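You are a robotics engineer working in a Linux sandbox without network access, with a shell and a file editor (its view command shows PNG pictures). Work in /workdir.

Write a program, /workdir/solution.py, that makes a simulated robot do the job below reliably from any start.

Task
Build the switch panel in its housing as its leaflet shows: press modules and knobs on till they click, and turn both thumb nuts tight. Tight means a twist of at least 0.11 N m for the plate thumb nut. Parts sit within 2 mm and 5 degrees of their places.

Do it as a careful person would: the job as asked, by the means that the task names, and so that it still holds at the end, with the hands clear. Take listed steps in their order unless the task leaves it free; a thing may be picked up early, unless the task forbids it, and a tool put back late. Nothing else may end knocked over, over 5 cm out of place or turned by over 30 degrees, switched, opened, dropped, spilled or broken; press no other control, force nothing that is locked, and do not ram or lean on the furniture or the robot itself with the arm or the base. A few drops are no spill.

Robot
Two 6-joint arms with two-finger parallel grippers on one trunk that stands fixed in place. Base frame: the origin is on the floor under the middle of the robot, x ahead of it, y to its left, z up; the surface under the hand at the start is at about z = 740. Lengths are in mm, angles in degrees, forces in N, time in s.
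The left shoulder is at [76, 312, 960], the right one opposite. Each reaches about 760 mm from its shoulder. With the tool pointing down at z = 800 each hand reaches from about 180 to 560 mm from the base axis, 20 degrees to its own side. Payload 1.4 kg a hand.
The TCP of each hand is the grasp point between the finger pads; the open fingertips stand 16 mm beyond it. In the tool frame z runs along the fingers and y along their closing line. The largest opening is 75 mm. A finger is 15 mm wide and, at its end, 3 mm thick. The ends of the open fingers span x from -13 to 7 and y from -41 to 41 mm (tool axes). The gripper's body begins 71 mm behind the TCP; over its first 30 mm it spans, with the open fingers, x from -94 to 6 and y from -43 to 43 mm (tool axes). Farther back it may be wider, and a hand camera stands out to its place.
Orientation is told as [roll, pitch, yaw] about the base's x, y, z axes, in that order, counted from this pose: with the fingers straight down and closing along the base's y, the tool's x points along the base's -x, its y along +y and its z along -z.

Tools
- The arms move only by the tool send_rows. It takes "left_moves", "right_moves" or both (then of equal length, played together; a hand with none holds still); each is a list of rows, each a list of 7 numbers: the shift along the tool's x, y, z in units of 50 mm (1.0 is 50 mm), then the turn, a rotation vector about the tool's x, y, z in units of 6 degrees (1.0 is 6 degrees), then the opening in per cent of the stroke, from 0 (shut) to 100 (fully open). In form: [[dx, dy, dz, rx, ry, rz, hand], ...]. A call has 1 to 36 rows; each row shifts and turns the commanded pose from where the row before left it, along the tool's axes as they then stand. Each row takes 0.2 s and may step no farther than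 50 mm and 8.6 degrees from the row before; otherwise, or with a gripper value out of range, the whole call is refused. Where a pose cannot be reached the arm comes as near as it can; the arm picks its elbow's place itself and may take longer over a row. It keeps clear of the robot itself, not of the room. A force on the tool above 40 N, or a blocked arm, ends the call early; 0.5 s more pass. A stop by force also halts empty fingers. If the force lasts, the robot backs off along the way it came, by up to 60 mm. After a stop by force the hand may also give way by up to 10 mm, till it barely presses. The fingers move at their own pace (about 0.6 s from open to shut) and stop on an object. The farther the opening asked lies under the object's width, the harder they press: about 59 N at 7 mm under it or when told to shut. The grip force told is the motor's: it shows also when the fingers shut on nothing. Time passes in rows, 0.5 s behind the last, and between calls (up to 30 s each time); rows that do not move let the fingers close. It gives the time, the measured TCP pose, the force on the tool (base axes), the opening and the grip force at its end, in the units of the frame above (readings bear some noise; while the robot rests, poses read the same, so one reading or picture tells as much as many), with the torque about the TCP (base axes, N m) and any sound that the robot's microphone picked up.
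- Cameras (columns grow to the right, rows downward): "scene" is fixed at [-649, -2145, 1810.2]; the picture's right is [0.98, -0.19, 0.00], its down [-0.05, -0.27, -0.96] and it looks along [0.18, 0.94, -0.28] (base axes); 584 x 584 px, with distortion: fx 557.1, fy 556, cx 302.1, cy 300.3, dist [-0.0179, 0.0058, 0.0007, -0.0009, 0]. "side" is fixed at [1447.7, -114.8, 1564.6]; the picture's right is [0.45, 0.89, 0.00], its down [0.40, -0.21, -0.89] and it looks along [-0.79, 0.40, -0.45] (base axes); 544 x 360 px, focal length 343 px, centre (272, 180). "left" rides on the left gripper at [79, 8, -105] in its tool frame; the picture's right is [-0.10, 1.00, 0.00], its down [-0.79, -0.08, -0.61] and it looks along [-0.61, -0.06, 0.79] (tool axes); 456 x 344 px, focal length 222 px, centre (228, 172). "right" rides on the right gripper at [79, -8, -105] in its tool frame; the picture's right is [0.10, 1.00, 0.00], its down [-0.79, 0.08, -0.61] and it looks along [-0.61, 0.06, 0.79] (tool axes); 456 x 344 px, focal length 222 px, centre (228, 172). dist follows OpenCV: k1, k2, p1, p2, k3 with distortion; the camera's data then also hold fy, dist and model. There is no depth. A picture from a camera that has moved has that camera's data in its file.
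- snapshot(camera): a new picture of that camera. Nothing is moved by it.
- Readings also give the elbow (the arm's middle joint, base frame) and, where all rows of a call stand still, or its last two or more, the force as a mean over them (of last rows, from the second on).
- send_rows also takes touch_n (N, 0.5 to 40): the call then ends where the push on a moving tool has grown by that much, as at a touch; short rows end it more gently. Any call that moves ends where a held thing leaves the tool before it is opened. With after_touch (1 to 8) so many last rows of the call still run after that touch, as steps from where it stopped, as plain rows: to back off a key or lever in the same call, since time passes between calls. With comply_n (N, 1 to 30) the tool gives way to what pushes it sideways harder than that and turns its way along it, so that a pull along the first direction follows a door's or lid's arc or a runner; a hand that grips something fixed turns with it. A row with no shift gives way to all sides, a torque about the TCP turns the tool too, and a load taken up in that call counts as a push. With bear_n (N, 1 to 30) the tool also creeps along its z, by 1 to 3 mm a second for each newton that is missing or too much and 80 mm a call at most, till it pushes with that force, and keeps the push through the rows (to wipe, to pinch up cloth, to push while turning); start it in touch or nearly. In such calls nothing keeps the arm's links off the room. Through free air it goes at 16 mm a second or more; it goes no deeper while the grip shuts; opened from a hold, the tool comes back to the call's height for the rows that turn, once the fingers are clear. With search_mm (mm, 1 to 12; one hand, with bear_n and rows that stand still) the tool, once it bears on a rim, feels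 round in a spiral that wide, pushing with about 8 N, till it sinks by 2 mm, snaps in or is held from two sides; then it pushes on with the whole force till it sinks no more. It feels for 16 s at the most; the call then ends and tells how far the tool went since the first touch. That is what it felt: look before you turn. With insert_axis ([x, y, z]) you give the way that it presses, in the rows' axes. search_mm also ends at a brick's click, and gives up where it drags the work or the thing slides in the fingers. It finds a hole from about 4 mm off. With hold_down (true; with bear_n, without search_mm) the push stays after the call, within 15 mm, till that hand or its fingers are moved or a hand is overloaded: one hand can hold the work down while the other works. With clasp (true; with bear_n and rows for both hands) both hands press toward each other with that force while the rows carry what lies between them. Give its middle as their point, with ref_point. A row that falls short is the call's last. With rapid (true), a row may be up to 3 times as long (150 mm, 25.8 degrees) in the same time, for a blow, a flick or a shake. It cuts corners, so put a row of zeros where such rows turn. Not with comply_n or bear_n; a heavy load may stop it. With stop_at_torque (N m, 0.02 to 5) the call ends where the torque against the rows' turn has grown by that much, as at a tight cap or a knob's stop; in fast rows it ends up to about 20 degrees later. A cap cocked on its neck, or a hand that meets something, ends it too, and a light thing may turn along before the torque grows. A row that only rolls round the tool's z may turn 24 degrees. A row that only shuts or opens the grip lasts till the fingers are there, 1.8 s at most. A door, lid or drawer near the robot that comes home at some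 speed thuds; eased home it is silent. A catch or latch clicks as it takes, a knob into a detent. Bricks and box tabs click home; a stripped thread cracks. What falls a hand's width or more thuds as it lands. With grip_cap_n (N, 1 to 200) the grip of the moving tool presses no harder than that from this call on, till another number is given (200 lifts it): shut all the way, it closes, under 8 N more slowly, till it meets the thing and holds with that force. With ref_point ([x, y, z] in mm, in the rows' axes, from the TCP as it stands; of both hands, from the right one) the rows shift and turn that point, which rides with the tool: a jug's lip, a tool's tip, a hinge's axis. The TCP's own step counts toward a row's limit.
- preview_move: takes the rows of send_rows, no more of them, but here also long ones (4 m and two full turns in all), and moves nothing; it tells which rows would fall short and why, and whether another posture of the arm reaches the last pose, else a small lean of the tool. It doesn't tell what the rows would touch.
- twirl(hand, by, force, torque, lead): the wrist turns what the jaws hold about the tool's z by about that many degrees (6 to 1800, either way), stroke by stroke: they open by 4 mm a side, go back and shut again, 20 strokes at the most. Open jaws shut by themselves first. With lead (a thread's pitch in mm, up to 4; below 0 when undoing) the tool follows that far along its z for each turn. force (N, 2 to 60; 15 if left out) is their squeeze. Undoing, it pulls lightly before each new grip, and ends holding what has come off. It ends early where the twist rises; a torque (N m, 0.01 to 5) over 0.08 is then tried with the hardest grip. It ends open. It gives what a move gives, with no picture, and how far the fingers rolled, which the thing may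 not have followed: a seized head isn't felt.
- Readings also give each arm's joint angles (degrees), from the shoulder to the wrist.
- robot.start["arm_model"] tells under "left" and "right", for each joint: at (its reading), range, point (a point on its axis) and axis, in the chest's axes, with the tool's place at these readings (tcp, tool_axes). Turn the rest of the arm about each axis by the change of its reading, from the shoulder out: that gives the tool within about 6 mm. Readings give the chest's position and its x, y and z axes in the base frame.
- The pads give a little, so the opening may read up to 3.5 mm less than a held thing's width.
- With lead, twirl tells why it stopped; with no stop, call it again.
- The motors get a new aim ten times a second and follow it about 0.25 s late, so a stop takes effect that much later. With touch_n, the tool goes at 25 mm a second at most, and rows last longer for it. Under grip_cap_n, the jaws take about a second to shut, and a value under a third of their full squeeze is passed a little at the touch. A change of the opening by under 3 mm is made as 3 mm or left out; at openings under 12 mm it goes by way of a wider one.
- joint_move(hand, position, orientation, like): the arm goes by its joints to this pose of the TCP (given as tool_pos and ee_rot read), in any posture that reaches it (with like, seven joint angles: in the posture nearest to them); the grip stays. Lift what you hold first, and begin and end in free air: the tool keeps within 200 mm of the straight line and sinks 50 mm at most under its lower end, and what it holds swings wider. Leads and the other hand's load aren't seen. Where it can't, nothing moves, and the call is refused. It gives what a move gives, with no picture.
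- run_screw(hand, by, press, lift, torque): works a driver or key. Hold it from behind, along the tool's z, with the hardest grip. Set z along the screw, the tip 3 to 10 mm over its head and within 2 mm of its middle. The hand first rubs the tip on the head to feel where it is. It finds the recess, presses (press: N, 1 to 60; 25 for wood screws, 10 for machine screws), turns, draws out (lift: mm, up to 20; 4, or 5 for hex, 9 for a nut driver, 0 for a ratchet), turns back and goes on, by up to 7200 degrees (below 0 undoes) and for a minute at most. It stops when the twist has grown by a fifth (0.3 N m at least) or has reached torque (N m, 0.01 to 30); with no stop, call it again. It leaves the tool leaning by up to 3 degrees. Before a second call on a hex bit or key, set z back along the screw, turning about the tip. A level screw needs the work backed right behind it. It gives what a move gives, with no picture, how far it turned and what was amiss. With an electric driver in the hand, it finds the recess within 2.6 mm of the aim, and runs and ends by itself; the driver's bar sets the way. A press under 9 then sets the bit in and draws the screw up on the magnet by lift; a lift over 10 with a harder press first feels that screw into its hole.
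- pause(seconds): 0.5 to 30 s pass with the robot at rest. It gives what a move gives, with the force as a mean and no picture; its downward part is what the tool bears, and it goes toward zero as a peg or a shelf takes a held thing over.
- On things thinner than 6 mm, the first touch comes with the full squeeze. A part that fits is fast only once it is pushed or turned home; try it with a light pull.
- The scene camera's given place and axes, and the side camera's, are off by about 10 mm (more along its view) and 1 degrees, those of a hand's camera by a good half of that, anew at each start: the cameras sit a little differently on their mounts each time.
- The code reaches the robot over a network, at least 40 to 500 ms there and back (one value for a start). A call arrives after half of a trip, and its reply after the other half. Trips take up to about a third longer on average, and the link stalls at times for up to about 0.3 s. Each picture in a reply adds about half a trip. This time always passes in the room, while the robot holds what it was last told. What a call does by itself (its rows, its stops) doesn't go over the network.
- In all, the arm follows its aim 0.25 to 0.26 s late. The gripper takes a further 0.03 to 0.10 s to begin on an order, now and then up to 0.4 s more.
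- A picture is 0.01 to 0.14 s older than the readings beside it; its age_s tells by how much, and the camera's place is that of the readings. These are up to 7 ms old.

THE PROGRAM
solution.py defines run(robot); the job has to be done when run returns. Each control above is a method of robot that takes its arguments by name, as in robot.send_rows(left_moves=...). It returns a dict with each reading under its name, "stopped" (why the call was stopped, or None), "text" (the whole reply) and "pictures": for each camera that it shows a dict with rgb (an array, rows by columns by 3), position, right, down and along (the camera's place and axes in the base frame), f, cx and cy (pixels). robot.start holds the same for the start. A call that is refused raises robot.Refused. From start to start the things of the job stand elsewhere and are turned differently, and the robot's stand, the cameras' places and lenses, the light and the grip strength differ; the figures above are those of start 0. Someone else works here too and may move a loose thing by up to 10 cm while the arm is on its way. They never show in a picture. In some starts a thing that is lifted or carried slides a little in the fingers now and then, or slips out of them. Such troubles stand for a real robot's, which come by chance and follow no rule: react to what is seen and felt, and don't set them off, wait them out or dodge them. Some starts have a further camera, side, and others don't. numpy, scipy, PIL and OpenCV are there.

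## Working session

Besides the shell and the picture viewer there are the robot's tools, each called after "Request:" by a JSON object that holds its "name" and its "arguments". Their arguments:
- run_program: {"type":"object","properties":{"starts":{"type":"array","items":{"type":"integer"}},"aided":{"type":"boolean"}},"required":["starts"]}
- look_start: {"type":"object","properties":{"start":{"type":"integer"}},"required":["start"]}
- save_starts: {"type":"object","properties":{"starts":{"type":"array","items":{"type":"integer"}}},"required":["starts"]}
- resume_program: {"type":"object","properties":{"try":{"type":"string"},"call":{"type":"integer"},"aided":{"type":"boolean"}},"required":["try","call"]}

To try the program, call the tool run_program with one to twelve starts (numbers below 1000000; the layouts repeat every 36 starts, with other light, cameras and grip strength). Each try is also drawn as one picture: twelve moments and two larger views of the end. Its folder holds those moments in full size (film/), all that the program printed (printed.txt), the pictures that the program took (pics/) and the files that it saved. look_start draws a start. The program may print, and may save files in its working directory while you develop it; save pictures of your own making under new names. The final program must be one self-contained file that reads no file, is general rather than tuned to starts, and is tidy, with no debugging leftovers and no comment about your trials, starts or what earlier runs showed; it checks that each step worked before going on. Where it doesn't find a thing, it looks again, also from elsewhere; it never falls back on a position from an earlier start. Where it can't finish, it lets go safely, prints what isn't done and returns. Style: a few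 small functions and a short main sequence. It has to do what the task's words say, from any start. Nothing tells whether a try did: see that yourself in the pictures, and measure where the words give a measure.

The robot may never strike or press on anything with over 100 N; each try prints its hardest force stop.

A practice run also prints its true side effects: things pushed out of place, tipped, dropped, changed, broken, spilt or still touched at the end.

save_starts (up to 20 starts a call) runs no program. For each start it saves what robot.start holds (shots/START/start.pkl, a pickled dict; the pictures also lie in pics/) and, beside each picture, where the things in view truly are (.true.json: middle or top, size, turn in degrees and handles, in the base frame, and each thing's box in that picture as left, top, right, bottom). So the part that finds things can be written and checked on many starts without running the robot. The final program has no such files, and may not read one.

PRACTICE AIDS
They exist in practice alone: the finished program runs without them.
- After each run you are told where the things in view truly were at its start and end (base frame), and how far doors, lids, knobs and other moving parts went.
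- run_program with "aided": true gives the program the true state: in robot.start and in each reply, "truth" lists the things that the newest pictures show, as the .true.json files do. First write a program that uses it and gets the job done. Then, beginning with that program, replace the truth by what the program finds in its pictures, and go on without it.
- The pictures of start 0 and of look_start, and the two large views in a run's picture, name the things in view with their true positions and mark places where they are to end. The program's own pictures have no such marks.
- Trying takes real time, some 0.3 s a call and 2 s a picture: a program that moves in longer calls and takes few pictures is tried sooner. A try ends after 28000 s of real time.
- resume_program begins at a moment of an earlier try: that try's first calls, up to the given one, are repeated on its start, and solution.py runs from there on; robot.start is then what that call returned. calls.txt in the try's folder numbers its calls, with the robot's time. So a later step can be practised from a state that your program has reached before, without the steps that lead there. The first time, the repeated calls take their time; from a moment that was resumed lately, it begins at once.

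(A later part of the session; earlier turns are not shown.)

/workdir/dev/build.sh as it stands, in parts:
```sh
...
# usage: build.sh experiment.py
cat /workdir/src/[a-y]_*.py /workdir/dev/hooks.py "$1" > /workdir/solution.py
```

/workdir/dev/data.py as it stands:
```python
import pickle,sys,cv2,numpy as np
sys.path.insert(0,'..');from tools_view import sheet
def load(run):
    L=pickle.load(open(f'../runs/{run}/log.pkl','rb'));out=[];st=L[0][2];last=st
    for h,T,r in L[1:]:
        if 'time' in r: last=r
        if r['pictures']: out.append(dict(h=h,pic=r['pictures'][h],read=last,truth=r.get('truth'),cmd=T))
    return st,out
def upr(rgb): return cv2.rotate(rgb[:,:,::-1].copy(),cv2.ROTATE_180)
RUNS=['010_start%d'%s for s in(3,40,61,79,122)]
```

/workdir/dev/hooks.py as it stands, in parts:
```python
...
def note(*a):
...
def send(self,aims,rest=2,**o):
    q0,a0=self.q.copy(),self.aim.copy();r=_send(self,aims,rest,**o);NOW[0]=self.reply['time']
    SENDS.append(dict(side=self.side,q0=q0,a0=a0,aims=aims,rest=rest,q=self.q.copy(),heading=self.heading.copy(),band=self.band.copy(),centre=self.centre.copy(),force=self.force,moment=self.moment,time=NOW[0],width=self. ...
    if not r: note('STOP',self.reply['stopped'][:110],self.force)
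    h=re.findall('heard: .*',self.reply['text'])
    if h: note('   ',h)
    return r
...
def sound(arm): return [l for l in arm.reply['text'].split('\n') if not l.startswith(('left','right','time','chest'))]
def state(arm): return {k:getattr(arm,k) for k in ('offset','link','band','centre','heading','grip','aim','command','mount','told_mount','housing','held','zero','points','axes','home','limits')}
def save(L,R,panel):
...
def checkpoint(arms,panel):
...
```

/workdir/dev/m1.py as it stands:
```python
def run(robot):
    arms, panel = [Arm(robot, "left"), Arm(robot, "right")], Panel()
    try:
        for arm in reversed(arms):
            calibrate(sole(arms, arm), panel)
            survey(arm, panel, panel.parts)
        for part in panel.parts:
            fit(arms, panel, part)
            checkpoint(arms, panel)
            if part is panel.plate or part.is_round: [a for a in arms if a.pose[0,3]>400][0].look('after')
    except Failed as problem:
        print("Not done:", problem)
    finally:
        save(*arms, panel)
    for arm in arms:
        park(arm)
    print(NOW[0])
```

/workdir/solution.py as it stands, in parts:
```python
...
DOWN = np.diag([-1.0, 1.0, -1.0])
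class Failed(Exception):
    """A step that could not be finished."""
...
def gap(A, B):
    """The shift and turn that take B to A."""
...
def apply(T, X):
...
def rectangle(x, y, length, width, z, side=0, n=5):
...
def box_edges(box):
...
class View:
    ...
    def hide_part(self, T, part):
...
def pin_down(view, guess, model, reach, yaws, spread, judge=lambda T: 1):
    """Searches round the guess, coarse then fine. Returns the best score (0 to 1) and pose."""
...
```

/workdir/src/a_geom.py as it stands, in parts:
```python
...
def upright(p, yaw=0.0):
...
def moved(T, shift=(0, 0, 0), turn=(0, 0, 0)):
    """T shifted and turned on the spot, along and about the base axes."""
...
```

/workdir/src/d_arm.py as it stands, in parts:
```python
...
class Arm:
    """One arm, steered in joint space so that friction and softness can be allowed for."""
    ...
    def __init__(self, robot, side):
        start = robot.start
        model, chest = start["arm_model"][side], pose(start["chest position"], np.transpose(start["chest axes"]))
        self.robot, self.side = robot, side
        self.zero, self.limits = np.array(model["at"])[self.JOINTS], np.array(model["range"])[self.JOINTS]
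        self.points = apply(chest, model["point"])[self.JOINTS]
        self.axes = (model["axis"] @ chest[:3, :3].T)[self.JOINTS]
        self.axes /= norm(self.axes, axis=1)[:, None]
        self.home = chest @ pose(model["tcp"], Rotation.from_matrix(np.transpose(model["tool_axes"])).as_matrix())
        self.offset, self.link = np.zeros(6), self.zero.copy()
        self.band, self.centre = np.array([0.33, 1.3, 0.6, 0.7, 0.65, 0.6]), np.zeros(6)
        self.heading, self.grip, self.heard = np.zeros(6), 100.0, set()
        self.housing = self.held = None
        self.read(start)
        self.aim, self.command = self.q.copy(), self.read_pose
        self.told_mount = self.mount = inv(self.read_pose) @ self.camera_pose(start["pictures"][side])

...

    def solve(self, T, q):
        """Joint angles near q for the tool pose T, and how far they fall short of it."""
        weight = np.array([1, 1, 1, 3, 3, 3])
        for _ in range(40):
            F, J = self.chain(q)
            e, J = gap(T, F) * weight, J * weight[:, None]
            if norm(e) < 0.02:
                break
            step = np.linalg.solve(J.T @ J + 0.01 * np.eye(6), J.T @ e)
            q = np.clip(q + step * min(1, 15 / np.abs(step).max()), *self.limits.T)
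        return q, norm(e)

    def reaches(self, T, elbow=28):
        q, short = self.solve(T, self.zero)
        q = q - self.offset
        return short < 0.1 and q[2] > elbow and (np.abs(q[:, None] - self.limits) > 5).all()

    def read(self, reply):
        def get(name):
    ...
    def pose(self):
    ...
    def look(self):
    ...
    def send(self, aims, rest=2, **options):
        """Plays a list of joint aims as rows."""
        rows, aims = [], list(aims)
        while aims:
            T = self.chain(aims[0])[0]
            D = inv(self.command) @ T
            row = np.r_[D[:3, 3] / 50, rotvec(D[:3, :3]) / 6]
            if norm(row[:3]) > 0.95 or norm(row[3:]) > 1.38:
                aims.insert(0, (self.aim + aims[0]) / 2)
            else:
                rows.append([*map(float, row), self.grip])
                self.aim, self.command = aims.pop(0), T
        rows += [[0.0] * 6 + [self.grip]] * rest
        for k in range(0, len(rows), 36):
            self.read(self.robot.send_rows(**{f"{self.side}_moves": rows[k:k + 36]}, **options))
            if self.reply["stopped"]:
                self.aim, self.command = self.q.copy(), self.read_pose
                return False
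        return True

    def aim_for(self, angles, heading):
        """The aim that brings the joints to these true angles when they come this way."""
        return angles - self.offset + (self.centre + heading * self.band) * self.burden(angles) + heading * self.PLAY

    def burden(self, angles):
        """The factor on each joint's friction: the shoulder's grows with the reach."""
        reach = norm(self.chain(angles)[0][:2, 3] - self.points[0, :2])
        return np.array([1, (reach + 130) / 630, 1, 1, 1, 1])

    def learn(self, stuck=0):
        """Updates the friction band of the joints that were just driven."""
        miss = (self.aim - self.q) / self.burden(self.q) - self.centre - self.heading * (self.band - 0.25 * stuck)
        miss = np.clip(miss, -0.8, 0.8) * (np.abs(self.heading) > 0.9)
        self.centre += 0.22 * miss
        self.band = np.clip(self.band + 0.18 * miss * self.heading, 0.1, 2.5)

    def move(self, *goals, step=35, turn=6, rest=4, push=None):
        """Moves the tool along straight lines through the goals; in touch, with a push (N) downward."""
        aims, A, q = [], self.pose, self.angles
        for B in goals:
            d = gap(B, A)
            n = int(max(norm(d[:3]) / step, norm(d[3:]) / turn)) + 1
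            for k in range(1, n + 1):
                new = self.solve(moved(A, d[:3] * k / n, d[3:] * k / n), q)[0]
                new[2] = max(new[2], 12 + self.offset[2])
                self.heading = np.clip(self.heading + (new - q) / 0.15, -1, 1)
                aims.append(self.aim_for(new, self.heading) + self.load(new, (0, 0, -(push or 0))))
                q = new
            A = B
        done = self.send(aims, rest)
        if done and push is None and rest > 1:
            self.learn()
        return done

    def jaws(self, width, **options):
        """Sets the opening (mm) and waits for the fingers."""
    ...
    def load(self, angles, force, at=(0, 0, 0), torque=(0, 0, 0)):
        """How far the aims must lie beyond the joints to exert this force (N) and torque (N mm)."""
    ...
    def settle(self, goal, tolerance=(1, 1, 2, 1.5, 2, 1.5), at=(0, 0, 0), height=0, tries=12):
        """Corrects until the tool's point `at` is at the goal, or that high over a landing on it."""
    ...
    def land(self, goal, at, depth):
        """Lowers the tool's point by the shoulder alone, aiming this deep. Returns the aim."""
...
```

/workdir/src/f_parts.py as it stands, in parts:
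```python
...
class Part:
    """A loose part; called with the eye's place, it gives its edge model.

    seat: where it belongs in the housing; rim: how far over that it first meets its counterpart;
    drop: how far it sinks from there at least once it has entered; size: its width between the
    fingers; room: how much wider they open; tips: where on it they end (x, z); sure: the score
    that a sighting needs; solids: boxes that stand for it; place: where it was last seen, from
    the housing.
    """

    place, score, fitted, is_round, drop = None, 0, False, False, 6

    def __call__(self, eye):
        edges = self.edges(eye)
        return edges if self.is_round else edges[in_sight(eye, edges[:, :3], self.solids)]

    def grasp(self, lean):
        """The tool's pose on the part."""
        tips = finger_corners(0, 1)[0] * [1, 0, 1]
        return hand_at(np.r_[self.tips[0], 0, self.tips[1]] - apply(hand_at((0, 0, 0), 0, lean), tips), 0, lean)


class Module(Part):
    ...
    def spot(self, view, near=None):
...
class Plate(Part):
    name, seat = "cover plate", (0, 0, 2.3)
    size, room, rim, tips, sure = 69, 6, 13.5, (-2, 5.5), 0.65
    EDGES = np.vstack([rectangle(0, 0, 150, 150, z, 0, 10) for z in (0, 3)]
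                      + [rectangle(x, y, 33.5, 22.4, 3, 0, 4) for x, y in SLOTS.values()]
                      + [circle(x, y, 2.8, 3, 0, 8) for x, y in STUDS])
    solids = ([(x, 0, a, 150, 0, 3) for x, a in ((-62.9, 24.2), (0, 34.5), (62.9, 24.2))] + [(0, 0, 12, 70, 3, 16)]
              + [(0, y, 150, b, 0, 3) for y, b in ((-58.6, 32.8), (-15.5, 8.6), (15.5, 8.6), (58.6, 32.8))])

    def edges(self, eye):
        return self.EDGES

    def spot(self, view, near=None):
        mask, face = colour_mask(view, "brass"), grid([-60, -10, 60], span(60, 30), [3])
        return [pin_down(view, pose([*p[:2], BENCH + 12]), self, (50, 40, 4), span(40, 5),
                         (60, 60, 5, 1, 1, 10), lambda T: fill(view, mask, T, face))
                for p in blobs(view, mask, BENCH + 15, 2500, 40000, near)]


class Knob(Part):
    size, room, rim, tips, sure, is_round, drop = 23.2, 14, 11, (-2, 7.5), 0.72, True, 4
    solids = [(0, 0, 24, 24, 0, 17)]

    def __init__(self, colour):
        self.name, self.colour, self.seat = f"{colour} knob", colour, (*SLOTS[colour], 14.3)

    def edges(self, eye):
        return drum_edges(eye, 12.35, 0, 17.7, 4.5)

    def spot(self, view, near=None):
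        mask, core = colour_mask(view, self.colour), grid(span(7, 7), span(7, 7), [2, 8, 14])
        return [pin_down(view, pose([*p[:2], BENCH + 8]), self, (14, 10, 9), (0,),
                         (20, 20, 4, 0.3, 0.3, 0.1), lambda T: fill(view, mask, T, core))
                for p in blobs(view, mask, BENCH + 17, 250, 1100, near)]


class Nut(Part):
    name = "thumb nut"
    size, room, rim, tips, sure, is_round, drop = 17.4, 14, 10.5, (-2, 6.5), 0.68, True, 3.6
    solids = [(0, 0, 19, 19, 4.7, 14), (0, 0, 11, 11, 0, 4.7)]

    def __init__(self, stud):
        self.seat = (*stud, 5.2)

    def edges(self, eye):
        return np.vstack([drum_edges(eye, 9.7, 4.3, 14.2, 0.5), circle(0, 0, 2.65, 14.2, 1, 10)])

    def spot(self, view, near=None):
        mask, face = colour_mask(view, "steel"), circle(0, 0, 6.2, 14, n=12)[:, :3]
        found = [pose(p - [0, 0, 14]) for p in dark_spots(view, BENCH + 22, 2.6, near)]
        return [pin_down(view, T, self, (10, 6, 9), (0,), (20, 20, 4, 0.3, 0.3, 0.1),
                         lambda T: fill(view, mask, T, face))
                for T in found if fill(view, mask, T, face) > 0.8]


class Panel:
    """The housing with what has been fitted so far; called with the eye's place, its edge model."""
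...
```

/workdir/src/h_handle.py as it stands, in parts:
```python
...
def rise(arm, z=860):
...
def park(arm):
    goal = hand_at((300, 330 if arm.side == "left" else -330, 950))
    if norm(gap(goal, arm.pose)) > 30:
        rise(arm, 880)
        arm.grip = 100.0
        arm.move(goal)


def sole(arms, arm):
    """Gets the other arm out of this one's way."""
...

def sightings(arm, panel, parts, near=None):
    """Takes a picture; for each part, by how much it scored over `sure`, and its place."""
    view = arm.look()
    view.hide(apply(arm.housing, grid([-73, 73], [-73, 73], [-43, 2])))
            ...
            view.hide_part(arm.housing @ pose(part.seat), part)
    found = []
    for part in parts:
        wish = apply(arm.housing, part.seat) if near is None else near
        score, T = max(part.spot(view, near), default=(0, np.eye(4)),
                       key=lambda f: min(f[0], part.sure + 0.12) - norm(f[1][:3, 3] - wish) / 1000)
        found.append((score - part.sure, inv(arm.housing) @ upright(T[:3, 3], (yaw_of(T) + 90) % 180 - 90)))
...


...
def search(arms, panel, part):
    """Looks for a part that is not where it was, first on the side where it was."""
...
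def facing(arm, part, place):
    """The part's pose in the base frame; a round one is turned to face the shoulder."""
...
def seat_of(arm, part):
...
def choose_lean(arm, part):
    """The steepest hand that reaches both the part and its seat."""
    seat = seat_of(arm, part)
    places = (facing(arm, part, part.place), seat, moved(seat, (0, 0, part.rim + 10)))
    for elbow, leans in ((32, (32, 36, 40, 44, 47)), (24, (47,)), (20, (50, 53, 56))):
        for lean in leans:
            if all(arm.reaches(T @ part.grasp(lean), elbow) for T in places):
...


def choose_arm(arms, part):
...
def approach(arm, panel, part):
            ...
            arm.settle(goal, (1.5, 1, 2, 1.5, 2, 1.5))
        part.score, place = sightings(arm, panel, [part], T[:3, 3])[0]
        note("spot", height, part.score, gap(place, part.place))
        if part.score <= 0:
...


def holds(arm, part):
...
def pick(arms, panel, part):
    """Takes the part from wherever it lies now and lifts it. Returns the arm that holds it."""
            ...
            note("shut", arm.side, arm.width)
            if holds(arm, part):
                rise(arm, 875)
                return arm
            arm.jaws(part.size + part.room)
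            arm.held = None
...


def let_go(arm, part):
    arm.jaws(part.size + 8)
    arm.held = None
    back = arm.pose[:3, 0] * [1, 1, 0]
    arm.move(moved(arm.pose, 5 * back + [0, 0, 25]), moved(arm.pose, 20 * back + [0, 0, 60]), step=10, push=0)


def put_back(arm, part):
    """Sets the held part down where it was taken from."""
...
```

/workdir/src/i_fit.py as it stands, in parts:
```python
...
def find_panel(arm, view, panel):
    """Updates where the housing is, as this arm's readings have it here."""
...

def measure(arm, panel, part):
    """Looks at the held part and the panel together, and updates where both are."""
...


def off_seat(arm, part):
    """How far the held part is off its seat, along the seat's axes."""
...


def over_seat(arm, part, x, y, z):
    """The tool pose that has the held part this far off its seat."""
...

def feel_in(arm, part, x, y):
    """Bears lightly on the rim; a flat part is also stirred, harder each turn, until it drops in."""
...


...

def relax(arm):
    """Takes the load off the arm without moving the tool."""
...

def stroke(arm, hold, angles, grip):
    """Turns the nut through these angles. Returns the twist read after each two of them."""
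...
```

View /workdir/v/a.png

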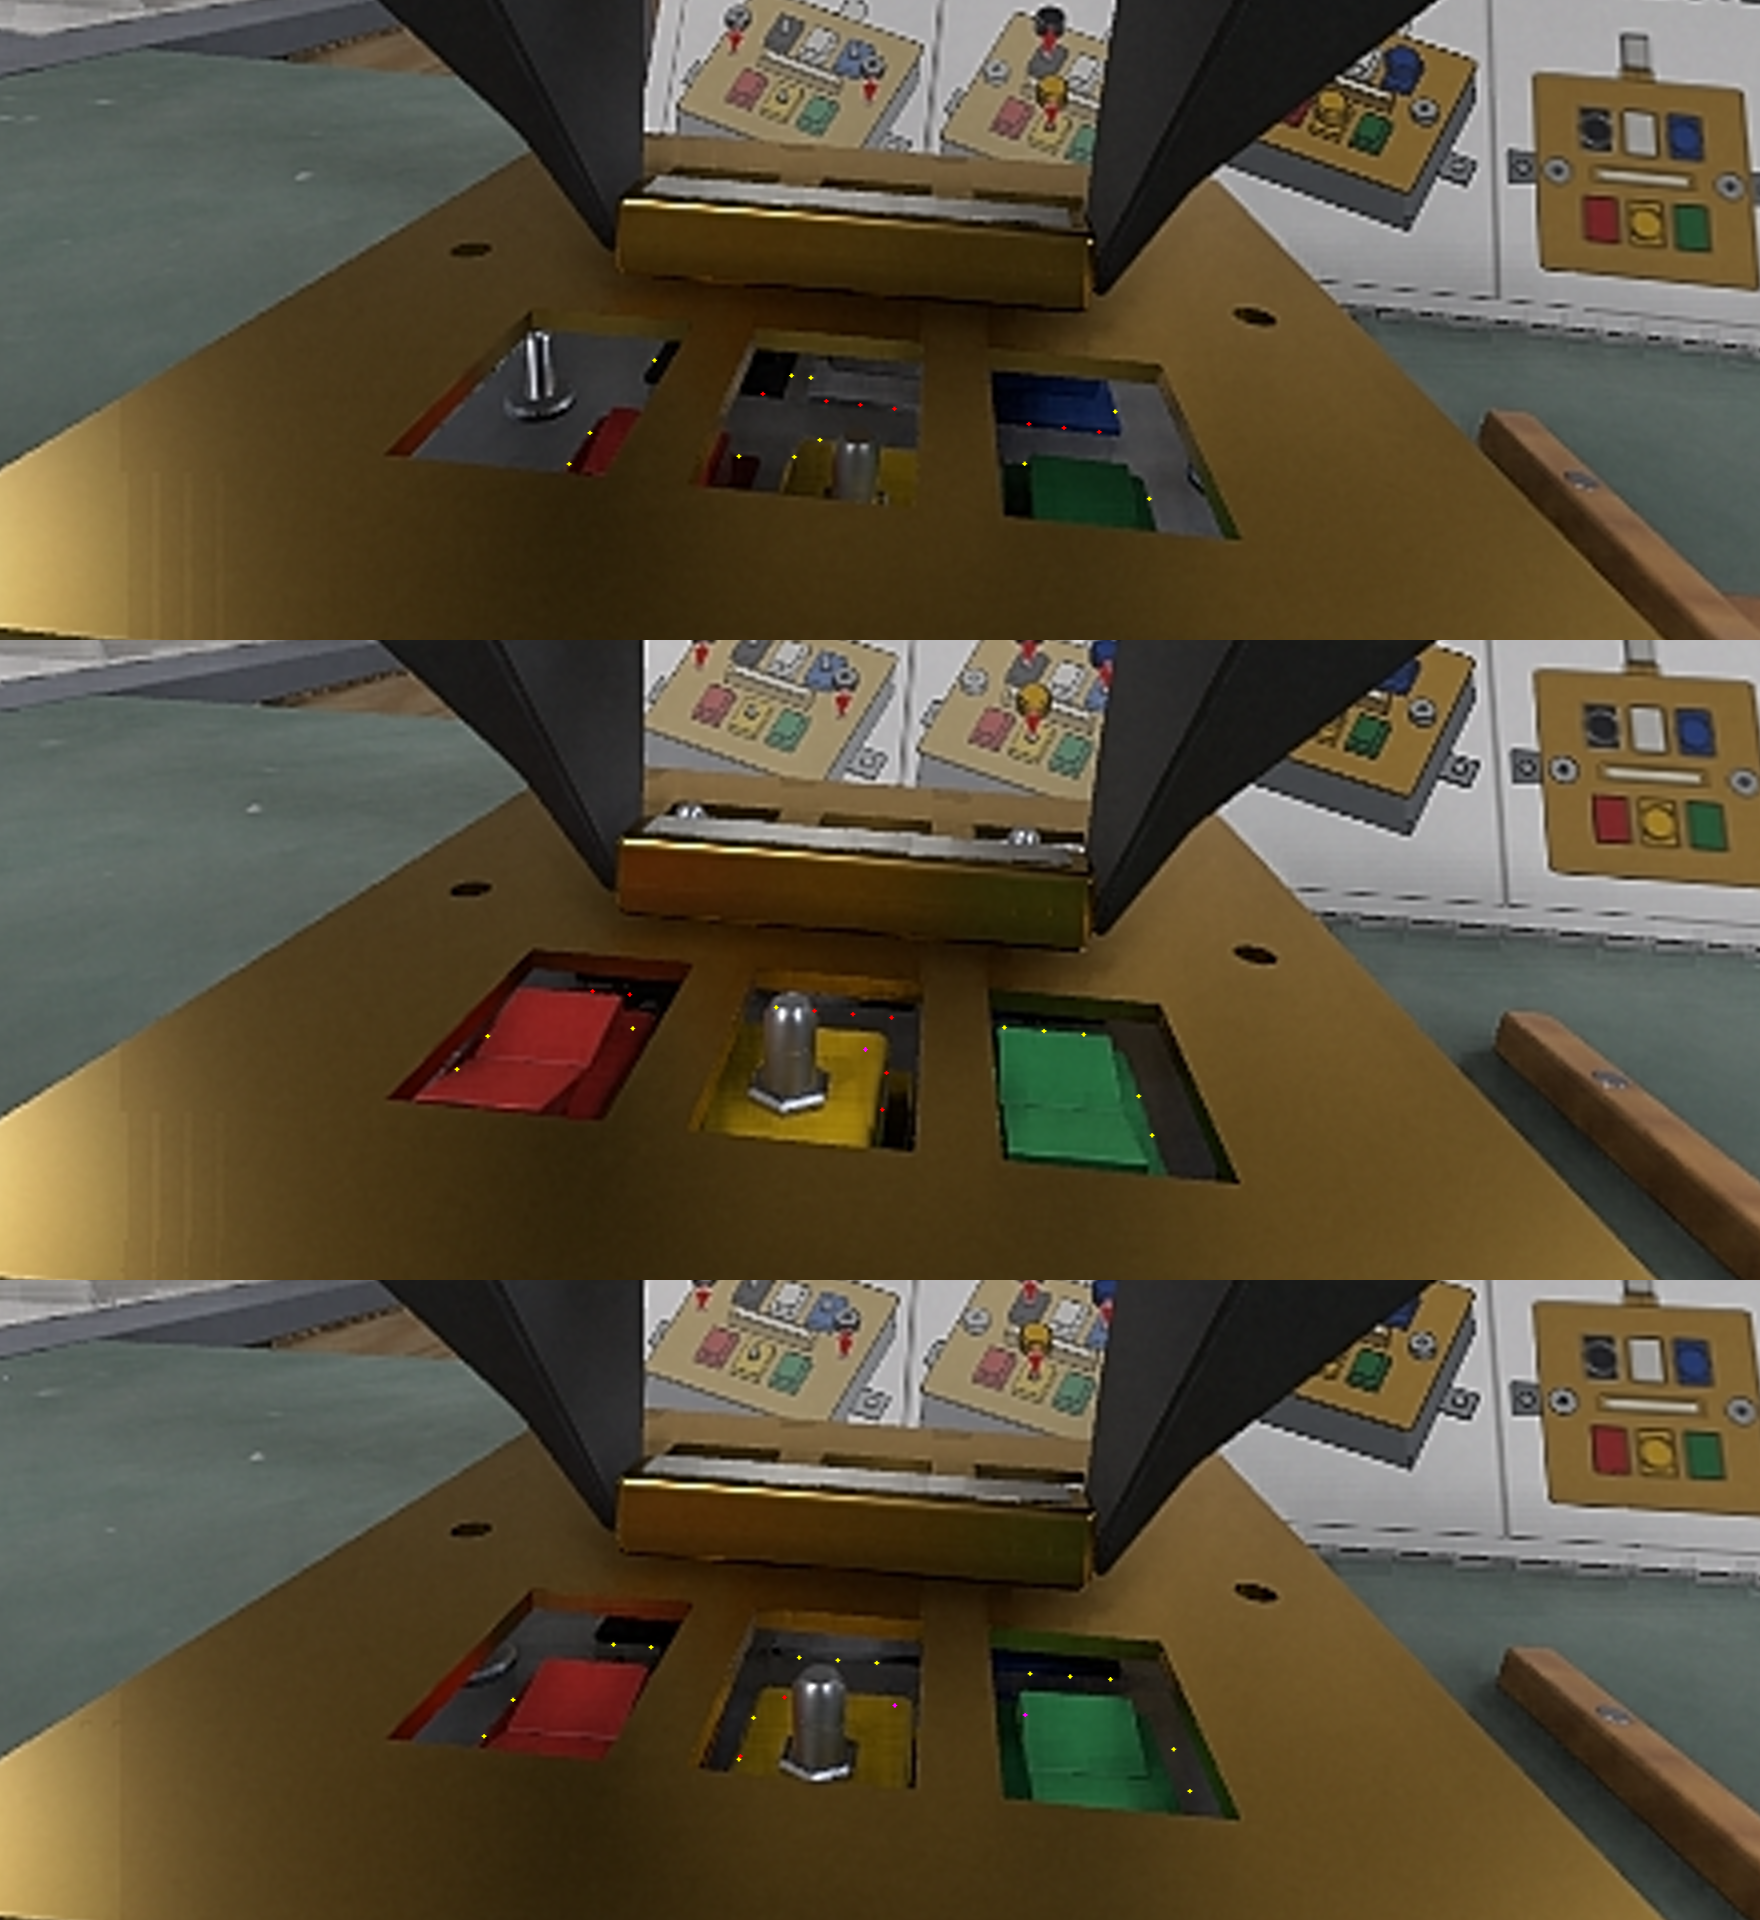

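View /workdir/v/b.png

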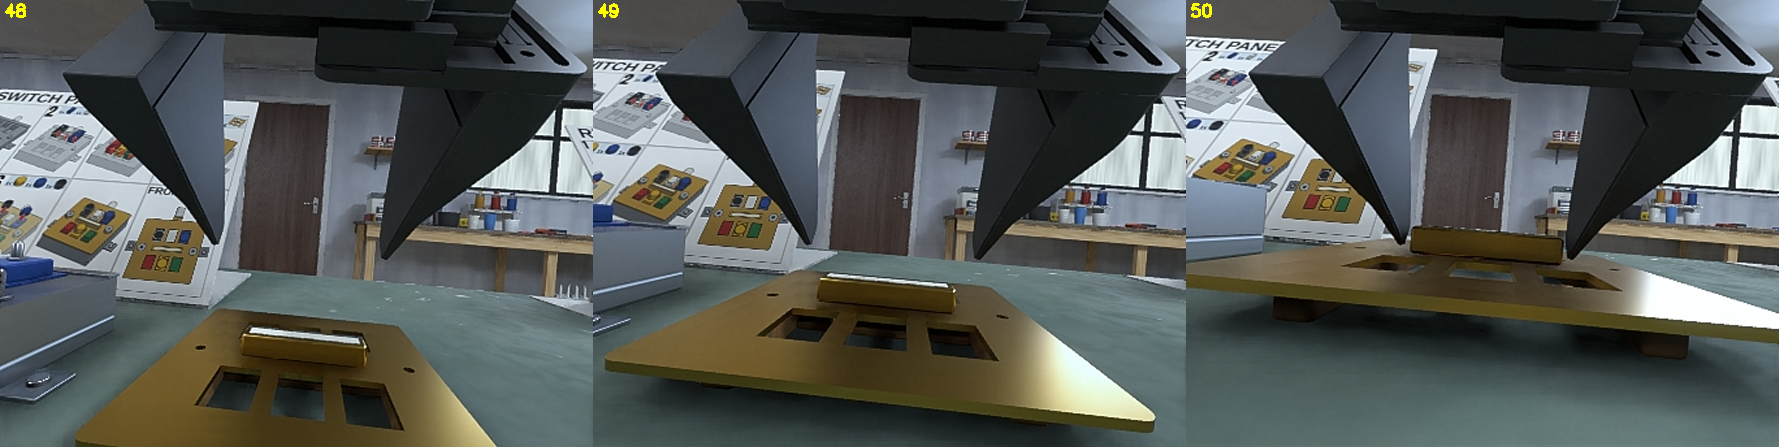

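```bash
cd /workdir/dev && cat > r2.py <<'E'
from lib import *
class Rb: pass
rb=Rb();rb.start=pickle.load(open(f'../shots/0/start.pkl','rb'))
A={k:Arm(rb,k) for k in('left','right')};p=Panel()
def elbow(a,T):
    q,s=a.solve(T,a.zero);return int(q[2]) if s<.1 else -1
for hx,hy in((560,30),(560,80),(610,30),(610,80)):
    print('housing',hx,hy)
    for a in A.values(): a.housing=upright((hx,hy,783))
    for part,side in [(p.plate,'right'),(p.plate,'left'),(p.modules[0],'left'),(p.modules[3],'left'),(p.knobs[0],'left'),(p.knobs[0],'right'),(p.knobs[1],'left'),(p.knobs[1],'right'),(p.knobs[2],'left')]:
        a=A[side];S=seat_of(a,part);print('  %-13s %-5s'%(part.name,side),[(l,elbow(a,moved(S,(0,0,part.rim+10))@part.grasp(l)),elbow(a,moved(S,(0,0,part.rim+40))@part.grasp(l))) for l in(32,36,40,44,48,53,57)])
    for part,side in [(p.nuts[0],'left'),(p.nuts[1],'left'),(p.nuts[1],'right')]:
        a=A[side];S=seat_of(a,part);print('  %-13s %-5s'%('nut%d'%part.seat[1],side),[(l,*[elbow(a,S@upright((0,0,0),y)@part.grasp(l)) for y in(-40,0,40)]) for l in(32,36,40,44,48)])
E
python r2.py | tr -d ',' 
```

```text
housing 560 30
  cover plate   right [(32 31 -1) (36 46 40) (40 56 52) (44 64 61) (48 71 68) (53 78 76) (57 83 81)]
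  cover plate   left  [(32 59 55) (36 67 64) (40 75 72) (44 81 78) (48 86 84) (53 93 91) (57 97 96)]
  blue module   left  [(32 -1 -1) (36 36 26) (40 49 44) (44 59 55) (48 66 63) (53 74 72) (57 80 78)]
  green module  left  [(32 63 59) (36 70 67) (40 77 74) (44 83 80) (48 88 86) (53 94 92) (57 98 96)]
  yellow knob   left  [(32 78 74) (36 85 82) (40 91 88) (44 97 95) (48 103 100) (53 109 107) (57 113 112)]
  yellow knob   right [(32 63 59) (36 72 68) (40 79 76) (44 86 83) (48 92 90) (53 99 97) (57 103 102)]
  blue knob     left  [(32 32 -1) (36 49 43) (40 60 56) (44 69 66) (48 76 74) (53 84 82) (57 90 88)]
  blue knob     right [(32 33 19) (36 50 44) (40 61 57) (44 69 66) (48 77 74) (53 84 82) (57 90 88)]
  black knob    left  [(32 55 50) (36 65 61) (40 74 70) (44 81 78) (48 87 85) (53 94 92) (57 99 97)]
  nut60         left  [(32 68 79 68) (36 74 86 74) (40 80 92 80) (44 85 98 85) (48 89 103 89)]
  nut-60        left  [(32 25 50 25) (36 42 61 42) (40 52 70 52) (44 60 77 60) (48 66 83 66)]
  nut-60        right [(32 55 68 55) (36 62 76 62) (40 69 83 69) (44 74 89 74) (48 80 95 80)]
housing 560 80
  cover plate   right [(32 -1 -1) (36 -1 -1) (40 23 -1) (44 41 36) (48 51 48) (53 61 58) (57 67 65)]
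  cover plate   left  [(32 72 68) (36 79 76) (40 85 82) (44 91 88) (48 96 94) (53 102 100) (57 106 105)]
  blue module   left  [(32 45 39) (36 57 52) (40 65 62) (44 73 70) (48 79 77) (53 86 84) (57 91 89)]
  green module  left  [(32 77 73) (36 83 80) (40 89 86) (44 94 91) (48 99 97) (53 105 103) (57 109 107)]
  yellow knob   left  [(32 87 83) (36 93 90) (40 99 96) (44 104 102) (48 110 107) (53 115 114) (57 120 118)]
  yellow knob   right [(32 44 37) (36 56 52) (40 66 62) (44 74 71) (48 81 78) (53 88 86) (57 94 92)]
  blue knob     left  [(32 52 47) (36 63 59) (40 71 68) (44 79 76) (48 85 83) (53 92 90) (57 97 96)]
  blue knob     right [(32 -1 -1) (36 18 -1) (40 44 37) (44 56 52) (48 65 62) (53 74 72) (57 80 78)]
  black knob    left  [(32 65 61) (36 74 70) (40 81 78) (44 88 85) (48 94 91) (53 100 98) (57 105 103)]
  nut60         left  [(32 76 86 76) (36 81 92 81) (40 86 98 86) (44 91 103 91) (48 95 108 95)]
  nut-60        left  [(32 51 65 51) (36 60 74 60) (40 66 81 66) (44 72 87 72) (48 78 93 78)]
  nut-60        right [(32 34 54 34) (36 46 64 46) (40 55 72 55) (44 63 79 63) (48 69 86 69)]
housing 610 30
  cover plate   right [(32 -1 -1) (36 -1 -1) (40 -1 -1) (44 38 31) (48 50 46) (53 60 58) (57 67 65)]
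  cover plate   left  [(32 -1 -1) (36 41 35) (40 53 49) (44 62 59) (48 70 67) (53 77 75) (57 83 81)]
  blue module   left  [(32 -1 -1) (36 -1 -1) (40 -1 -1) (44 -1 -1) (48 40 35) (53 54 51) (57 61 59)]
  green module  left  [(32 35 23) (36 49 43) (40 58 54) (44 66 63) (48 73 70) (53 80 78) (57 85 83)]
  yellow knob   left  [(32 57 52) (36 67 63) (40 75 71) (44 82 79) (48 88 86) (53 95 93) (57 100 98)]
  yellow knob   right [(32 33 17) (36 49 44) (40 60 56) (44 69 66) (48 76 74) (53 84 82) (57 90 88)]
  blue knob     left  [(32 -1 -1) (36 -1 -1) (40 -1 -1) (44 42 36) (48 54 51) (53 65 63) (57 72 70)]
  blue knob     right [(32 -1 -1) (36 -1 -1) (40 15 -1) (44 43 37) (48 55 51) (53 65 63) (57 72 70)]
  black knob    left  [(32 -1 -1) (36 32 18) (40 49 44) (44 60 56) (48 68 65) (53 77 75) (57 83 81)]
  nut60         left  [(32 39 57 39) (36 50 66 50) (40 58 74 58) (44 65 81 65) (48 71 87 71)]
  nut-60        left  [(32 -1 -1 -1) (36 -1 24 -1) (40 -1 45 -1) (44 17 56 17) (48 39 65 39)]
  nut-60        right [(32 -1 39 -1) (36 25 53 25) (40 42 63 42) (44 51 71 51) (48 59 78 59)]
housing 610 80
  cover plate   right [(32 -1 -1) (36 -1 -1) (40 -1 -1) (44 -1 -1) (48 -1 -1) (53 35 30) (57 47 44)]
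  cover plate   left  [(32 47 41) (36 58 54) (40 67 63) (44 74 71) (48 80 78) (53 87 86) (57 92 91)]
  blue module   left  [(32 -1 -1) (36 -1 -1) (40 35 26) (44 49 45) (48 59 56) (53 68 66) (57 74 73)]
  green module  left  [(32 56 51) (36 65 61) (40 72 69) (44 79 76) (48 85 82) (53 91 89) (57 96 94)]
  yellow knob   left  [(32 68 64) (36 76 73) (40 83 80) (44 90 87) (48 95 93) (53 102 100) (57 107 105)]
  yellow knob   right [(32 -1 -1) (36 -1 -1) (40 41 34) (44 54 50) (48 63 60) (53 73 70) (57 79 77)]
  blue knob     left  [(32 -1 -1) (36 25 -1) (40 45 40) (44 57 53) (48 66 63) (53 75 73) (57 81 79)]
  blue knob     right [(32 -1 -1) (36 -1 -1) (40 -1 -1) (44 -1 -1) (48 35 28) (53 52 48) (57 60 58)]
  black knob    left  [(32 31 -1) (36 48 43) (40 60 56) (44 68 65) (48 76 73) (53 84 82) (57 89 88)]
  nut60         left  [(32 52 65 52) (36 60 74 60) (40 67 81 67) (44 73 87 73) (48 78 93 78)]
  nut-60        left  [(32 -1 34 -1) (36 -1 50 -1) (40 37 61 37) (44 48 69 48) (48 57 76 57)]
  nut-60        right [(32 -1 -1 -1) (36 -1 32 -1) (40 -1 49 -1) (44 30 59 30) (48 43 68 43)]
```

```bash
cd /workdir && python - <<'E'
def sub(p,*pairs):
    s=open(p).read()
    for a,b in pairs:
        assert a in s,(p,a)
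        s=s.replace(a,b)
    open(p,'w').write(s)
sub('src/d_arm.py',
('''        self.housing = self.held = None
''','''        self.housing, self.held, self.weight = None, None, 0
'''),
('''    def solve(self, T, q):
        """Joint angles near q for the tool pose T, and how far they fall short of it."""
        weight = np.array([1, 1, 1, 3, 3, 3])
''','''    def solve(self, T, q, elbow=0):
        """Joint angles near q, the elbow bent that much at least, for the tool pose T, and their miss."""
        weight = np.array([1, 1, 1, 3, 3, 3])
'''),
('''            q = np.clip(q + step * min(1, 15 / np.abs(step).max()), *self.limits.T)
        return q, norm(e)

    def reaches(self, T, elbow=28):
        q, short = self.solve(T, self.zero)
        q = q - self.offset
        return short < 0.1 and q[2] > elbow and (np.abs(q[:, None] - self.limits) > 5).all()
''','''            q = np.clip(q + step * min(1, 15 / np.abs(step).max()), *self.limits.T)
            q[2] = max(q[2], elbow)
        return q, norm(e)

    def reaches(self, T, elbow=28):
        q, short = self.solve(T, self.zero, elbow)
        return short < 0.1 and (np.abs((q - self.offset)[:, None] - self.limits) > 5).all()
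'''),
('''                return False
        return True

''','''                return False
            if "out of reach" in self.reply["text"]:
                self.anchor()
                return False
        return True

    def anchor(self):
        """Rows add up, so a stop leaves their sum unsure: this makes it exact again, in free air."""
        angles = Rotation.from_matrix(self.command[:3, :3] @ DOWN).as_euler("xyz", degrees=True)
        try:
            self.read(self.robot.joint_move(hand=self.side, position=self.command[:3, 3].tolist(),
                                            orientation=angles.tolist(), like=self.reply[f"{self.side}_joint angles"]))
        except self.robot.Refused:
            self.aim, self.command = self.q.copy(), self.read_pose

'''),
('''        return angles - self.offset + (self.centre + heading * self.band) * self.burden(angles) + heading * self.PLAY
''','''        lag = (self.centre + heading * self.band) * self.burden(angles) + heading * self.PLAY
        return angles - self.offset + lag + self.load(angles, (0, 0, self.weight))
'''),
('''        miss = (self.aim - self.q) / self.burden(self.q) - self.centre - self.heading * (self.band - 0.25 * stuck)
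''','''        lag = (self.aim - self.q - self.load(self.q, (0, 0, self.weight))) / self.burden(self.q)
        miss = lag - self.centre - self.heading * (self.band - 0.25 * stuck)
'''),
('''                new = self.solve(moved(A, d[:3] * k / n, d[3:] * k / n), q)[0]
                new[2] = max(new[2], 12 + self.offset[2])
''','''                new = self.solve(moved(A, d[:3] * k / n, d[3:] * k / n), q, 22)[0]
'''))
sub('src/f_parts.py',
('''    that a sighting needs; solids: boxes that stand for it; place: where it was last seen, from
    the housing.
''','''    that a sighting needs; solids: boxes that stand for it; weight: in N; swing: how far the hand
    turns it either way; place and score: where it was last seen, from the housing, and how well.
'''),
("place, score, fitted, is_round, drop = None, 0, False, False, 6","drop, weight, swing, is_round = 6, 0, 0, False\n    place, score, fitted = None, 0, False"),
('''    size, room, rim, tips, sure = 69, 6, 13.5, (-2, 5.5), 0.65
''','''    size, room, rim, tips, sure, weight = 69, 6, 13.5, (-2, 5.5), 0.65, 1.4
'''),
('''[rectangle(0, 0, 150, 150, z, 0, 10) for z in (0, 3)]
''','''[rectangle(0, 0, 150, 150, z, 0, 10) for z in (0, 3)] + [box_edges((0, 0, 12.6, 69.8, 3, 14.9))]
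'''),
("[(0, 0, 12, 70, 3, 16)]","[(0, 0, 12.6, 69.8, 3, 14.9)]"),
("size, room, rim, tips, sure, is_round, drop = 23.2, 14, 11, (-2, 7.5), 0.72, True, 4","size, room, rim, tips, sure, is_round, drop = 23.2, 14, 11, (-2, 7.5), 0.72, True, 5"),
("size, room, rim, tips, sure, is_round, drop = 17.4, 14, 10.5, (-2, 6.5), 0.68, True, 3.6","size, room, rim, tips, sure, is_round, drop, swing = 17.4, 14, 10.5, (-2, 6.5), 0.68, True, 3.6, 40"))
sub('src/h_handle.py',
('''    """The steepest hand that reaches both the part and its seat."""
    seat = seat_of(arm, part)
    places = (facing(arm, part, part.place), seat, moved(seat, (0, 0, part.rim + 10)))
    for elbow, leans in ((32, (32, 36, 40, 44, 47)), (24, (47,)), (20, (50, 53, 56))):
''','''    """The steepest hand that reaches both the part and its seat without stretching the arm."""
    seat = seat_of(arm, part)
    places = [facing(arm, part, part.place), seat @ upright((0, 0, part.rim + 20))]
    places += [seat @ upright((0, 0, 0), s * part.swing) for s in (1, -1)]
    for elbow, leans in ((44, (32, 35, 38, 41, 44)), (32, (44, 47)), (27, (47, 50, 53, 56))):
'''),
('''    arm.grip = 100.0
    for height in (65, 30, 0):
''','''    arm.anchor()
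    arm.grip = 100.0
    for height in (65, 30, 0):
'''),
('''        part.score, place = sightings(arm, panel, [part], T[:3, 3])[0]
''','''        part.score, place = sightings(arm, panel, [part], T)[0]
'''),
('''def sightings(arm, panel, parts, near=None):
    """Takes a picture; for each part, by how much it scored over `sure`, and its place."""
''','''def sightings(arm, panel, parts, expected=None):
    """Takes a picture; for each part, by how much it scored over `sure`, and its place."""
'''),
('''    found = []
    for part in parts:
        wish = apply(arm.housing, part.seat) if near is None else near
        score, T = max(part.spot(view, near), default=(0, np.eye(4)),
''','''    found, near = [], None if expected is None else expected[:3, 3]
    for part in parts:
        seen, wish = part.spot(view, near), apply(arm.housing, part.seat) if near is None else near
        if part is panel.plate and near is not None:
            seen.append(pin_down(view, expected, part, (3, 3, 3), (0,), (3, 3, 3, 0.5, 0.5, 1)))
        score, T = max(seen, default=(0, np.eye(4)),
'''),
('''            if holds(arm, part):
                rise(arm, 875)
''','''            if holds(arm, part):
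                arm.weight = part.weight
                rise(arm, 875)
'''),
('''    arm.jaws(part.size + 8)
    arm.held = None
''','''    arm.held, arm.weight = None, 0
    arm.jaws(part.size + 8)
'''))
s=open('src/i_fit.py').read()
a=s.index('def measure(');b=s.index('def off_seat(')
s=s[:a]+'''def rehearse(arm, panel, part):
    """Measures the housing with the empty hand held as it will hold the part over it."""
    arm.grip = 100.0
    goal = seat_of(arm, part) @ pose((0, 0, part.rim + 20)) @ part.grasp(choose_lean(arm, part))
    arm.move(moved(goal, (-25, 0, 25)), goal)
    for _ in range(2):
        arm.settle(goal, (2, 2, 3, 2, 2, 2))
        note("rehearse", *find_panel(arm, arm.look(), panel), gap(arm.pose, goal))
    rise(arm, 875)


def measure(arm, panel, part):
    """Looks at the held part and, unless that covers it, at the panel; updates where they are."""
    if not holds(arm, part):
        raise Slipped
    view, guess = arm.look(), arm.pose @ arm.held
    score, T = pin_down(view, guess, part, (3, 3, 3), (0,), (1, 1, 1, 0.3, 0.3, 0.3))
    arm.held = inv(arm.pose) @ T
    view.hide_part(T, part)
    seen = find_panel(arm, view, panel) if part is not panel.plate else ()
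    note("measure", score, gap(T, guess), *seen, "off", off_seat(arm, part))


'''+s[b:]
a=s.index('def feel_in(');b=s.index('def relax(')
s=s[:a]+'''def height_on_axis(arm, part, T):
    """How far off the seat's axis, and how high over the seat, the line of sight to a round part passes.

    A picture tells that far better than it tells the part's distance.
    """
    eye, p = apply(inv(seat_of(arm, part)), [(arm.pose @ arm.mount)[:3, 3], T[:3, 3]])
    ray = p - eye
    p = p - ray * (p[:2] @ ray[:2]) / (ray[:2] @ ray[:2])
    note("  axis", norm(p[:2]), p[2])
    return norm(p[:2]), p[2]


def bear(arm, part, x, y):
    """Lands the part on the rim and bears on it lightly. Returns the aim that does so."""
    at = arm.held[:3, 3]
    aim = arm.land(over_seat(arm, part, x, y, part.rim), at, 2) + arm.load(arm.angles, (0, 0, -3), at)
    note("  landed", off_seat(arm, part) - [0, 0, part.rim, 0, 0, 0])
    arm.send([aim], 2)
    return aim


def peck(arm, panel, part, x, y):
    """Whether a round part slides onto its pin at this spot."""
    bear(arm, part, x, y)
    note("  peck", off_seat(arm, part) - [0, 0, part.rim, 0, 0, 0])
    housing = arm.housing
    measure(arm, panel, part)
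    aside, height = height_on_axis(arm, part, arm.pose @ arm.held)
    near = norm(off_seat(arm, part)[:2]) < 5
    arm.housing = housing
    return near and aside < 2 and height < part.rim - part.drop


def stir(arm, panel, part, x, y):
    """Whether a flat part drops in at this spot as it is stirred on the rim, harder each turn."""
    aim, q = bear(arm, part, x, y), arm.angles
    for turn in range(7):
        off = off_seat(arm, part)
        note("  stir", turn, off - [0, 0, part.rim, 0, 0, 0])
        if off[2] < part.rim - part.drop:
            return True
        if norm(off[:2]) > 5 or turn == 6:
            return False
        a = (turn + np.arange(1, 9) / 8) * 2 * np.pi
        radius = 0.8 + 0.55 * a / (2 * np.pi)
        arm.send([aim + arm.load(q, f, arm.held[:3, 3]) for f in np.c_[radius * np.cos(a), radius * np.sin(a), 0 * a]], 0)


def enter(arm, panel, part):
    """Starts the held part into or onto its counterpart, trying round the place seen."""
    arm.move(over_seat(arm, part, -25, 0, part.rim + 40), over_seat(arm, part, 0, 0, part.rim + 16), step=25)
    measure(arm, panel, part)
    spots = np.array([(0, 0), (-1, 0), (1, 0), (0, 0.7), (0, -0.7), (-2, 0), (2, 0), (0, 0)])
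    for x, y in 2 * spots if part.is_round else spots + (0.5, 0):
        at = arm.held[:3, 3]
        arm.move(over_seat(arm, part, x, y, part.rim + 8), push=0)
        n = arm.settle(over_seat(arm, part, x, y, part.rim), (1, 1, 2.5, 1, 1.5, 1), at, 6)
        measure(arm, panel, part)
        m = arm.settle(over_seat(arm, part, x, y, part.rim), (0.5, 0.4, 2.5, 1, 1.5, 0.7), at, 4.5)
        note("settled", x, y, n, m, off_seat(arm, part))
        if (peck if part.is_round else stir)(arm, panel, part, x, y):
            return True
    return False


'''+s[b:]
a=s.index('def stroke(')
s=s[:a]+'''def is_down(arm, panel, nut):
    """Whether the picture shows the nut at the foot of its stud."""
    view, seat = arm.look(), seat_of(arm, nut)
    score, T = pin_down(view, seat, nut, (3, 3, 6), (0,), (2, 2, 5, 0.3, 0.3, 0.3))
    view.hide_part(T, nut)
    note("is_down", score, *find_panel(arm, view, panel))
    aside, height = height_on_axis(arm, nut, T)
    return score > 0.5 and aside < 2.5 and height < 1.8


def stroke(arm, nut, hold, grip):
    """Takes a new hold of the nut and turns it on; yields the twist read after every 20 degrees."""
    arm.jaws(nut.size + 15)
    arm.move(*map(hold, range(-30, nut.swing + 1, 10)), push=0)
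    arm.settle(hold(nut.swing), (2, 2, 2.5, 3, 3, 4), tries=5)
    arm.jaws(0, grip_cap_n=grip)
    for angle in range(nut.swing - 20, -nut.swing - 1, -20):
        if holds(arm, nut) and arm.move(hold(angle + 10), hold(angle), push=1, turn=5.1, rest=2):
            yield arm.moment[2] + np.cross(arm.pose[:3, 3] - seat_of(arm, nut)[:3, 3], arm.force)[2] / 1000
    note("  stroke", grip, arm.width, gap(arm.pose, hold(angle)), arm.band[1:4], arm.centre[1:4])
    arm.move(arm.pose, push=0, rest=1)


def screw_down(arm, panel, nut):
    """Runs the nut down stroke by stroke, until the twist has risen well over that of idle turning."""
    lean, seat = choose_lean(arm, nut), seat_of(arm, nut)

    def hold(angle):
        return seat @ upright((0, 0, -1.5), angle) @ nut.grasp(lean)
    arm.move(*[seat @ upright((0, 0, 5), -a) @ inv(arm.held) for a in range(0, nut.swing + 1, 10)], push=2, turn=5.1)
    relax(arm)
    arm.held, twists, grip = None, [], 30
    for _ in range(50):
        for twist in stroke(arm, nut, hold, grip):
            twists.append(twist)
            rises = np.sort(twists) - min(np.median(twists), 0.17)
            if len(rises) > 8 and rises[-2] > 0.18:
                note("  tight", np.array(twists[-8:]) * 10)
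                relax(arm)
                arm.jaws(nut.size + 15)
                arm.move(moved(hold(0), (0, 0, 10)), push=0)
                return is_down(arm, panel, nut)
        note("     ", np.array(twists[-4:]) * 10)
        if twists and max(twists[-4:]) > np.median(twists) + 0.1:
            grip = min(grip + 7, 51)
    return False


def fit(arms, panel, part):
    """Fits one part; after a mishap it starts over."""
    secure = {Plate: lay_down, Nut: screw_down}.get(type(part), click_home)
    for _ in range(4):
        note("=====", part.name)
        if part.score <= 0:
            search(arms, panel, part)
        if part is panel.plate:
            rehearse(sole(arms, choose_arm(arms, part)), panel, part)
        arm = pick(arms, panel, part)
        try:
            part.fitted = enter(arm, panel, part) and secure(arm, panel, part)
        except Slipped:
            note("SLIPPED")
            part.score = 0
        if part.fitted or arm.held is None or not holds(arm, part):
            let_go(arm, part)
        else:
            put_back(arm, part)
        if part.fitted:
            return
    raise Failed(f"the {part.name} is not in its place")


'''
open('src/i_fit.py','w').write(s)
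sub('dev/hooks.py',("    h=re.findall('heard: .*'","    if 'out of reach' in self.reply['text']: note('REACH')\n    h=re.findall('heard: .*'"),
("    if not r: note('STOP',self.reply['stopped'][:110],self.force)","    if not r: note('STOP',str(self.reply['stopped'])[:110],self.force)"),
("'housing','held','zero'","'housing','held','weight','zero'"))
E
cat > dev/resume.py <<'E'
"""usage: resume.py run experiment.py [n fitted] -> solution.py with that run's saved state; prints the call to resume at"""
import sys,base64,glob,pickle
run,exp=sys.argv[1:3];n=sys.argv[3] if len(sys.argv)>3 else ''
raw=open(f'/workdir/runs/{run}/state{n}.pkl','rb').read();blob=base64.b64encode(raw).decode()
src=''.join(open(f).read() for f in sorted(glob.glob('/workdir/src/[a-y]_*.py')))+open('/workdir/dev/hooks.py').read()
src+=f'''
import base64
STATE=pickle.loads(base64.b64decode("{blob}"))
def restore(robot):
    arms=[]
    for side in ('left','right'):
        a=Arm.__new__(Arm);a.weight=0;a.__dict__.update(STATE[side]);a.robot,a.side,a.heard=robot,side,set();a.read(robot.start);arms.append(a)
    panel=Panel()
    for p in panel.parts[:STATE.get('fitted',6)]: p.fitted=True
    for p,(place,score) in zip(panel.parts,STATE.get('places',[])): p.place,p.score=place,score
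    return arms+[panel]
'''
open('/workdir/solution.py','w').write(src+open(exp).read())
t=pickle.loads(raw).get('time',1e9)
print([l for l in open(f'/workdir/runs/{run}/calls.txt') if 'send_rows' in l and float(l.split()[1])<t+.4][-1])
E
cat > dev/m2.py <<'E'
def run(robot):
    *arms,panel=restore(robot)
    try:
        for part in panel.parts:
            if not part.fitted:
                fit(arms, panel, part)
                checkpoint(arms, panel)
    except Failed as problem:
        print("Not done:", problem)
    finally:
        save(*arms, panel)
    for arm in arms:
        park(arm)
E
sed -i '/after/d' dev/m1.py; cd dev; python resume.py 023_start169 m2.py 6
```

```text
241 434.3 s send_rows
```

Request:
{"name": "resume_program", "arguments": {"try": "023_start169", "call": 241}}

```text
start 169: the program ran to its end; ended at 746 s after 158 calls; force stops 0; side effects: none; picture: runs/028_start169/film.png
truly, at the start (base frame, mm): brass cover plate middle [640.0, -135.0, 760.0], turned -90.0 degrees; blue dimmer module middle [480.0, 115.0, 764.0], turned -67.0 degrees; red switch module middle [599.0, 391.0, 760.0], turned -71.0 degrees; green switch module middle [472.0, 266.0, 760.0], turned -69.0 degrees; plate thumb nut middle [475.0, 30.0, 755.0], turned -93.0 degrees; plate thumb nut middle [481.0, -22.0, 755.0], turned -87.0 degrees; black dimmer knob middle [475.0, -60.0, 756.0], turned -90.0 degrees; blue dimmer knob middle [475.0, -112.0, 756.0], turned -90.0 degrees; yellow dimmer knob middle [475.0, -164.0, 756.0], turned -90.0 degrees; copper lock lever middle [465.0, -480.0, 757.0], turned -90.0 degrees; black lock lever middle [520.0, -480.0, 757.0], turned -90.0 degrees; brass lock lever middle [575.0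, -480.0, 757.0], turned -90.0 degrees; water pipe leaflet middle [470.0, 746.0, 873.0], turned -180.0 degrees; dead bolt middle [650.0, -455.0, 748.0], turned -90.0 degrees
truly, at the end (base frame, mm): brass cover plate middle [610.0, 81.0, 792.0], turned -90.0 degrees; black dimmer module middle [644.0, 111.0, 783.0], turned -90.0 degrees; white switch module middle [644.0, 80.0, 779.0], turned -90.0 degrees; blue dimmer module middle [644.0, 49.0, 783.0], turned -90.0 degrees; red switch module middle [576.0, 111.0, 779.0], turned -90.0 degrees; yellow dimmer module middle [576.0, 80.0, 783.0], turned -90.0 degrees; green switch module middle [576.0, 49.0, 779.0], turned -90.0 degrees; plate thumb nut middle [475.0, 30.0, 755.0], turned -93.0 degrees; plate thumb nut middle [481.0, -22.0, 755.0], turned -87.0 degrees; black dimmer knob middle [475.0, -60.0, 756.0], turned -90.0 degrees; blue dimmer knob middle [475.0, -112.0, 756.0], turned -90.0 degrees; yellow dimmer knob middle [475.0, -164.0, 756.0], turned -90.0 degrees; copper lock lever middle [465.0, -480.0, 757.0], turned -90.0 degrees; black lock lever middle [520.0, -480.0, 757.0], turned -90.0 degrees; brass lock lever middle [575.0, -480.0, 757.0], turned -90.0 degrees; dead bolt middle [650.0, -455.0, 748.0], turned -90.0 degrees
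Not done: the thumb nut could not be picked up
```

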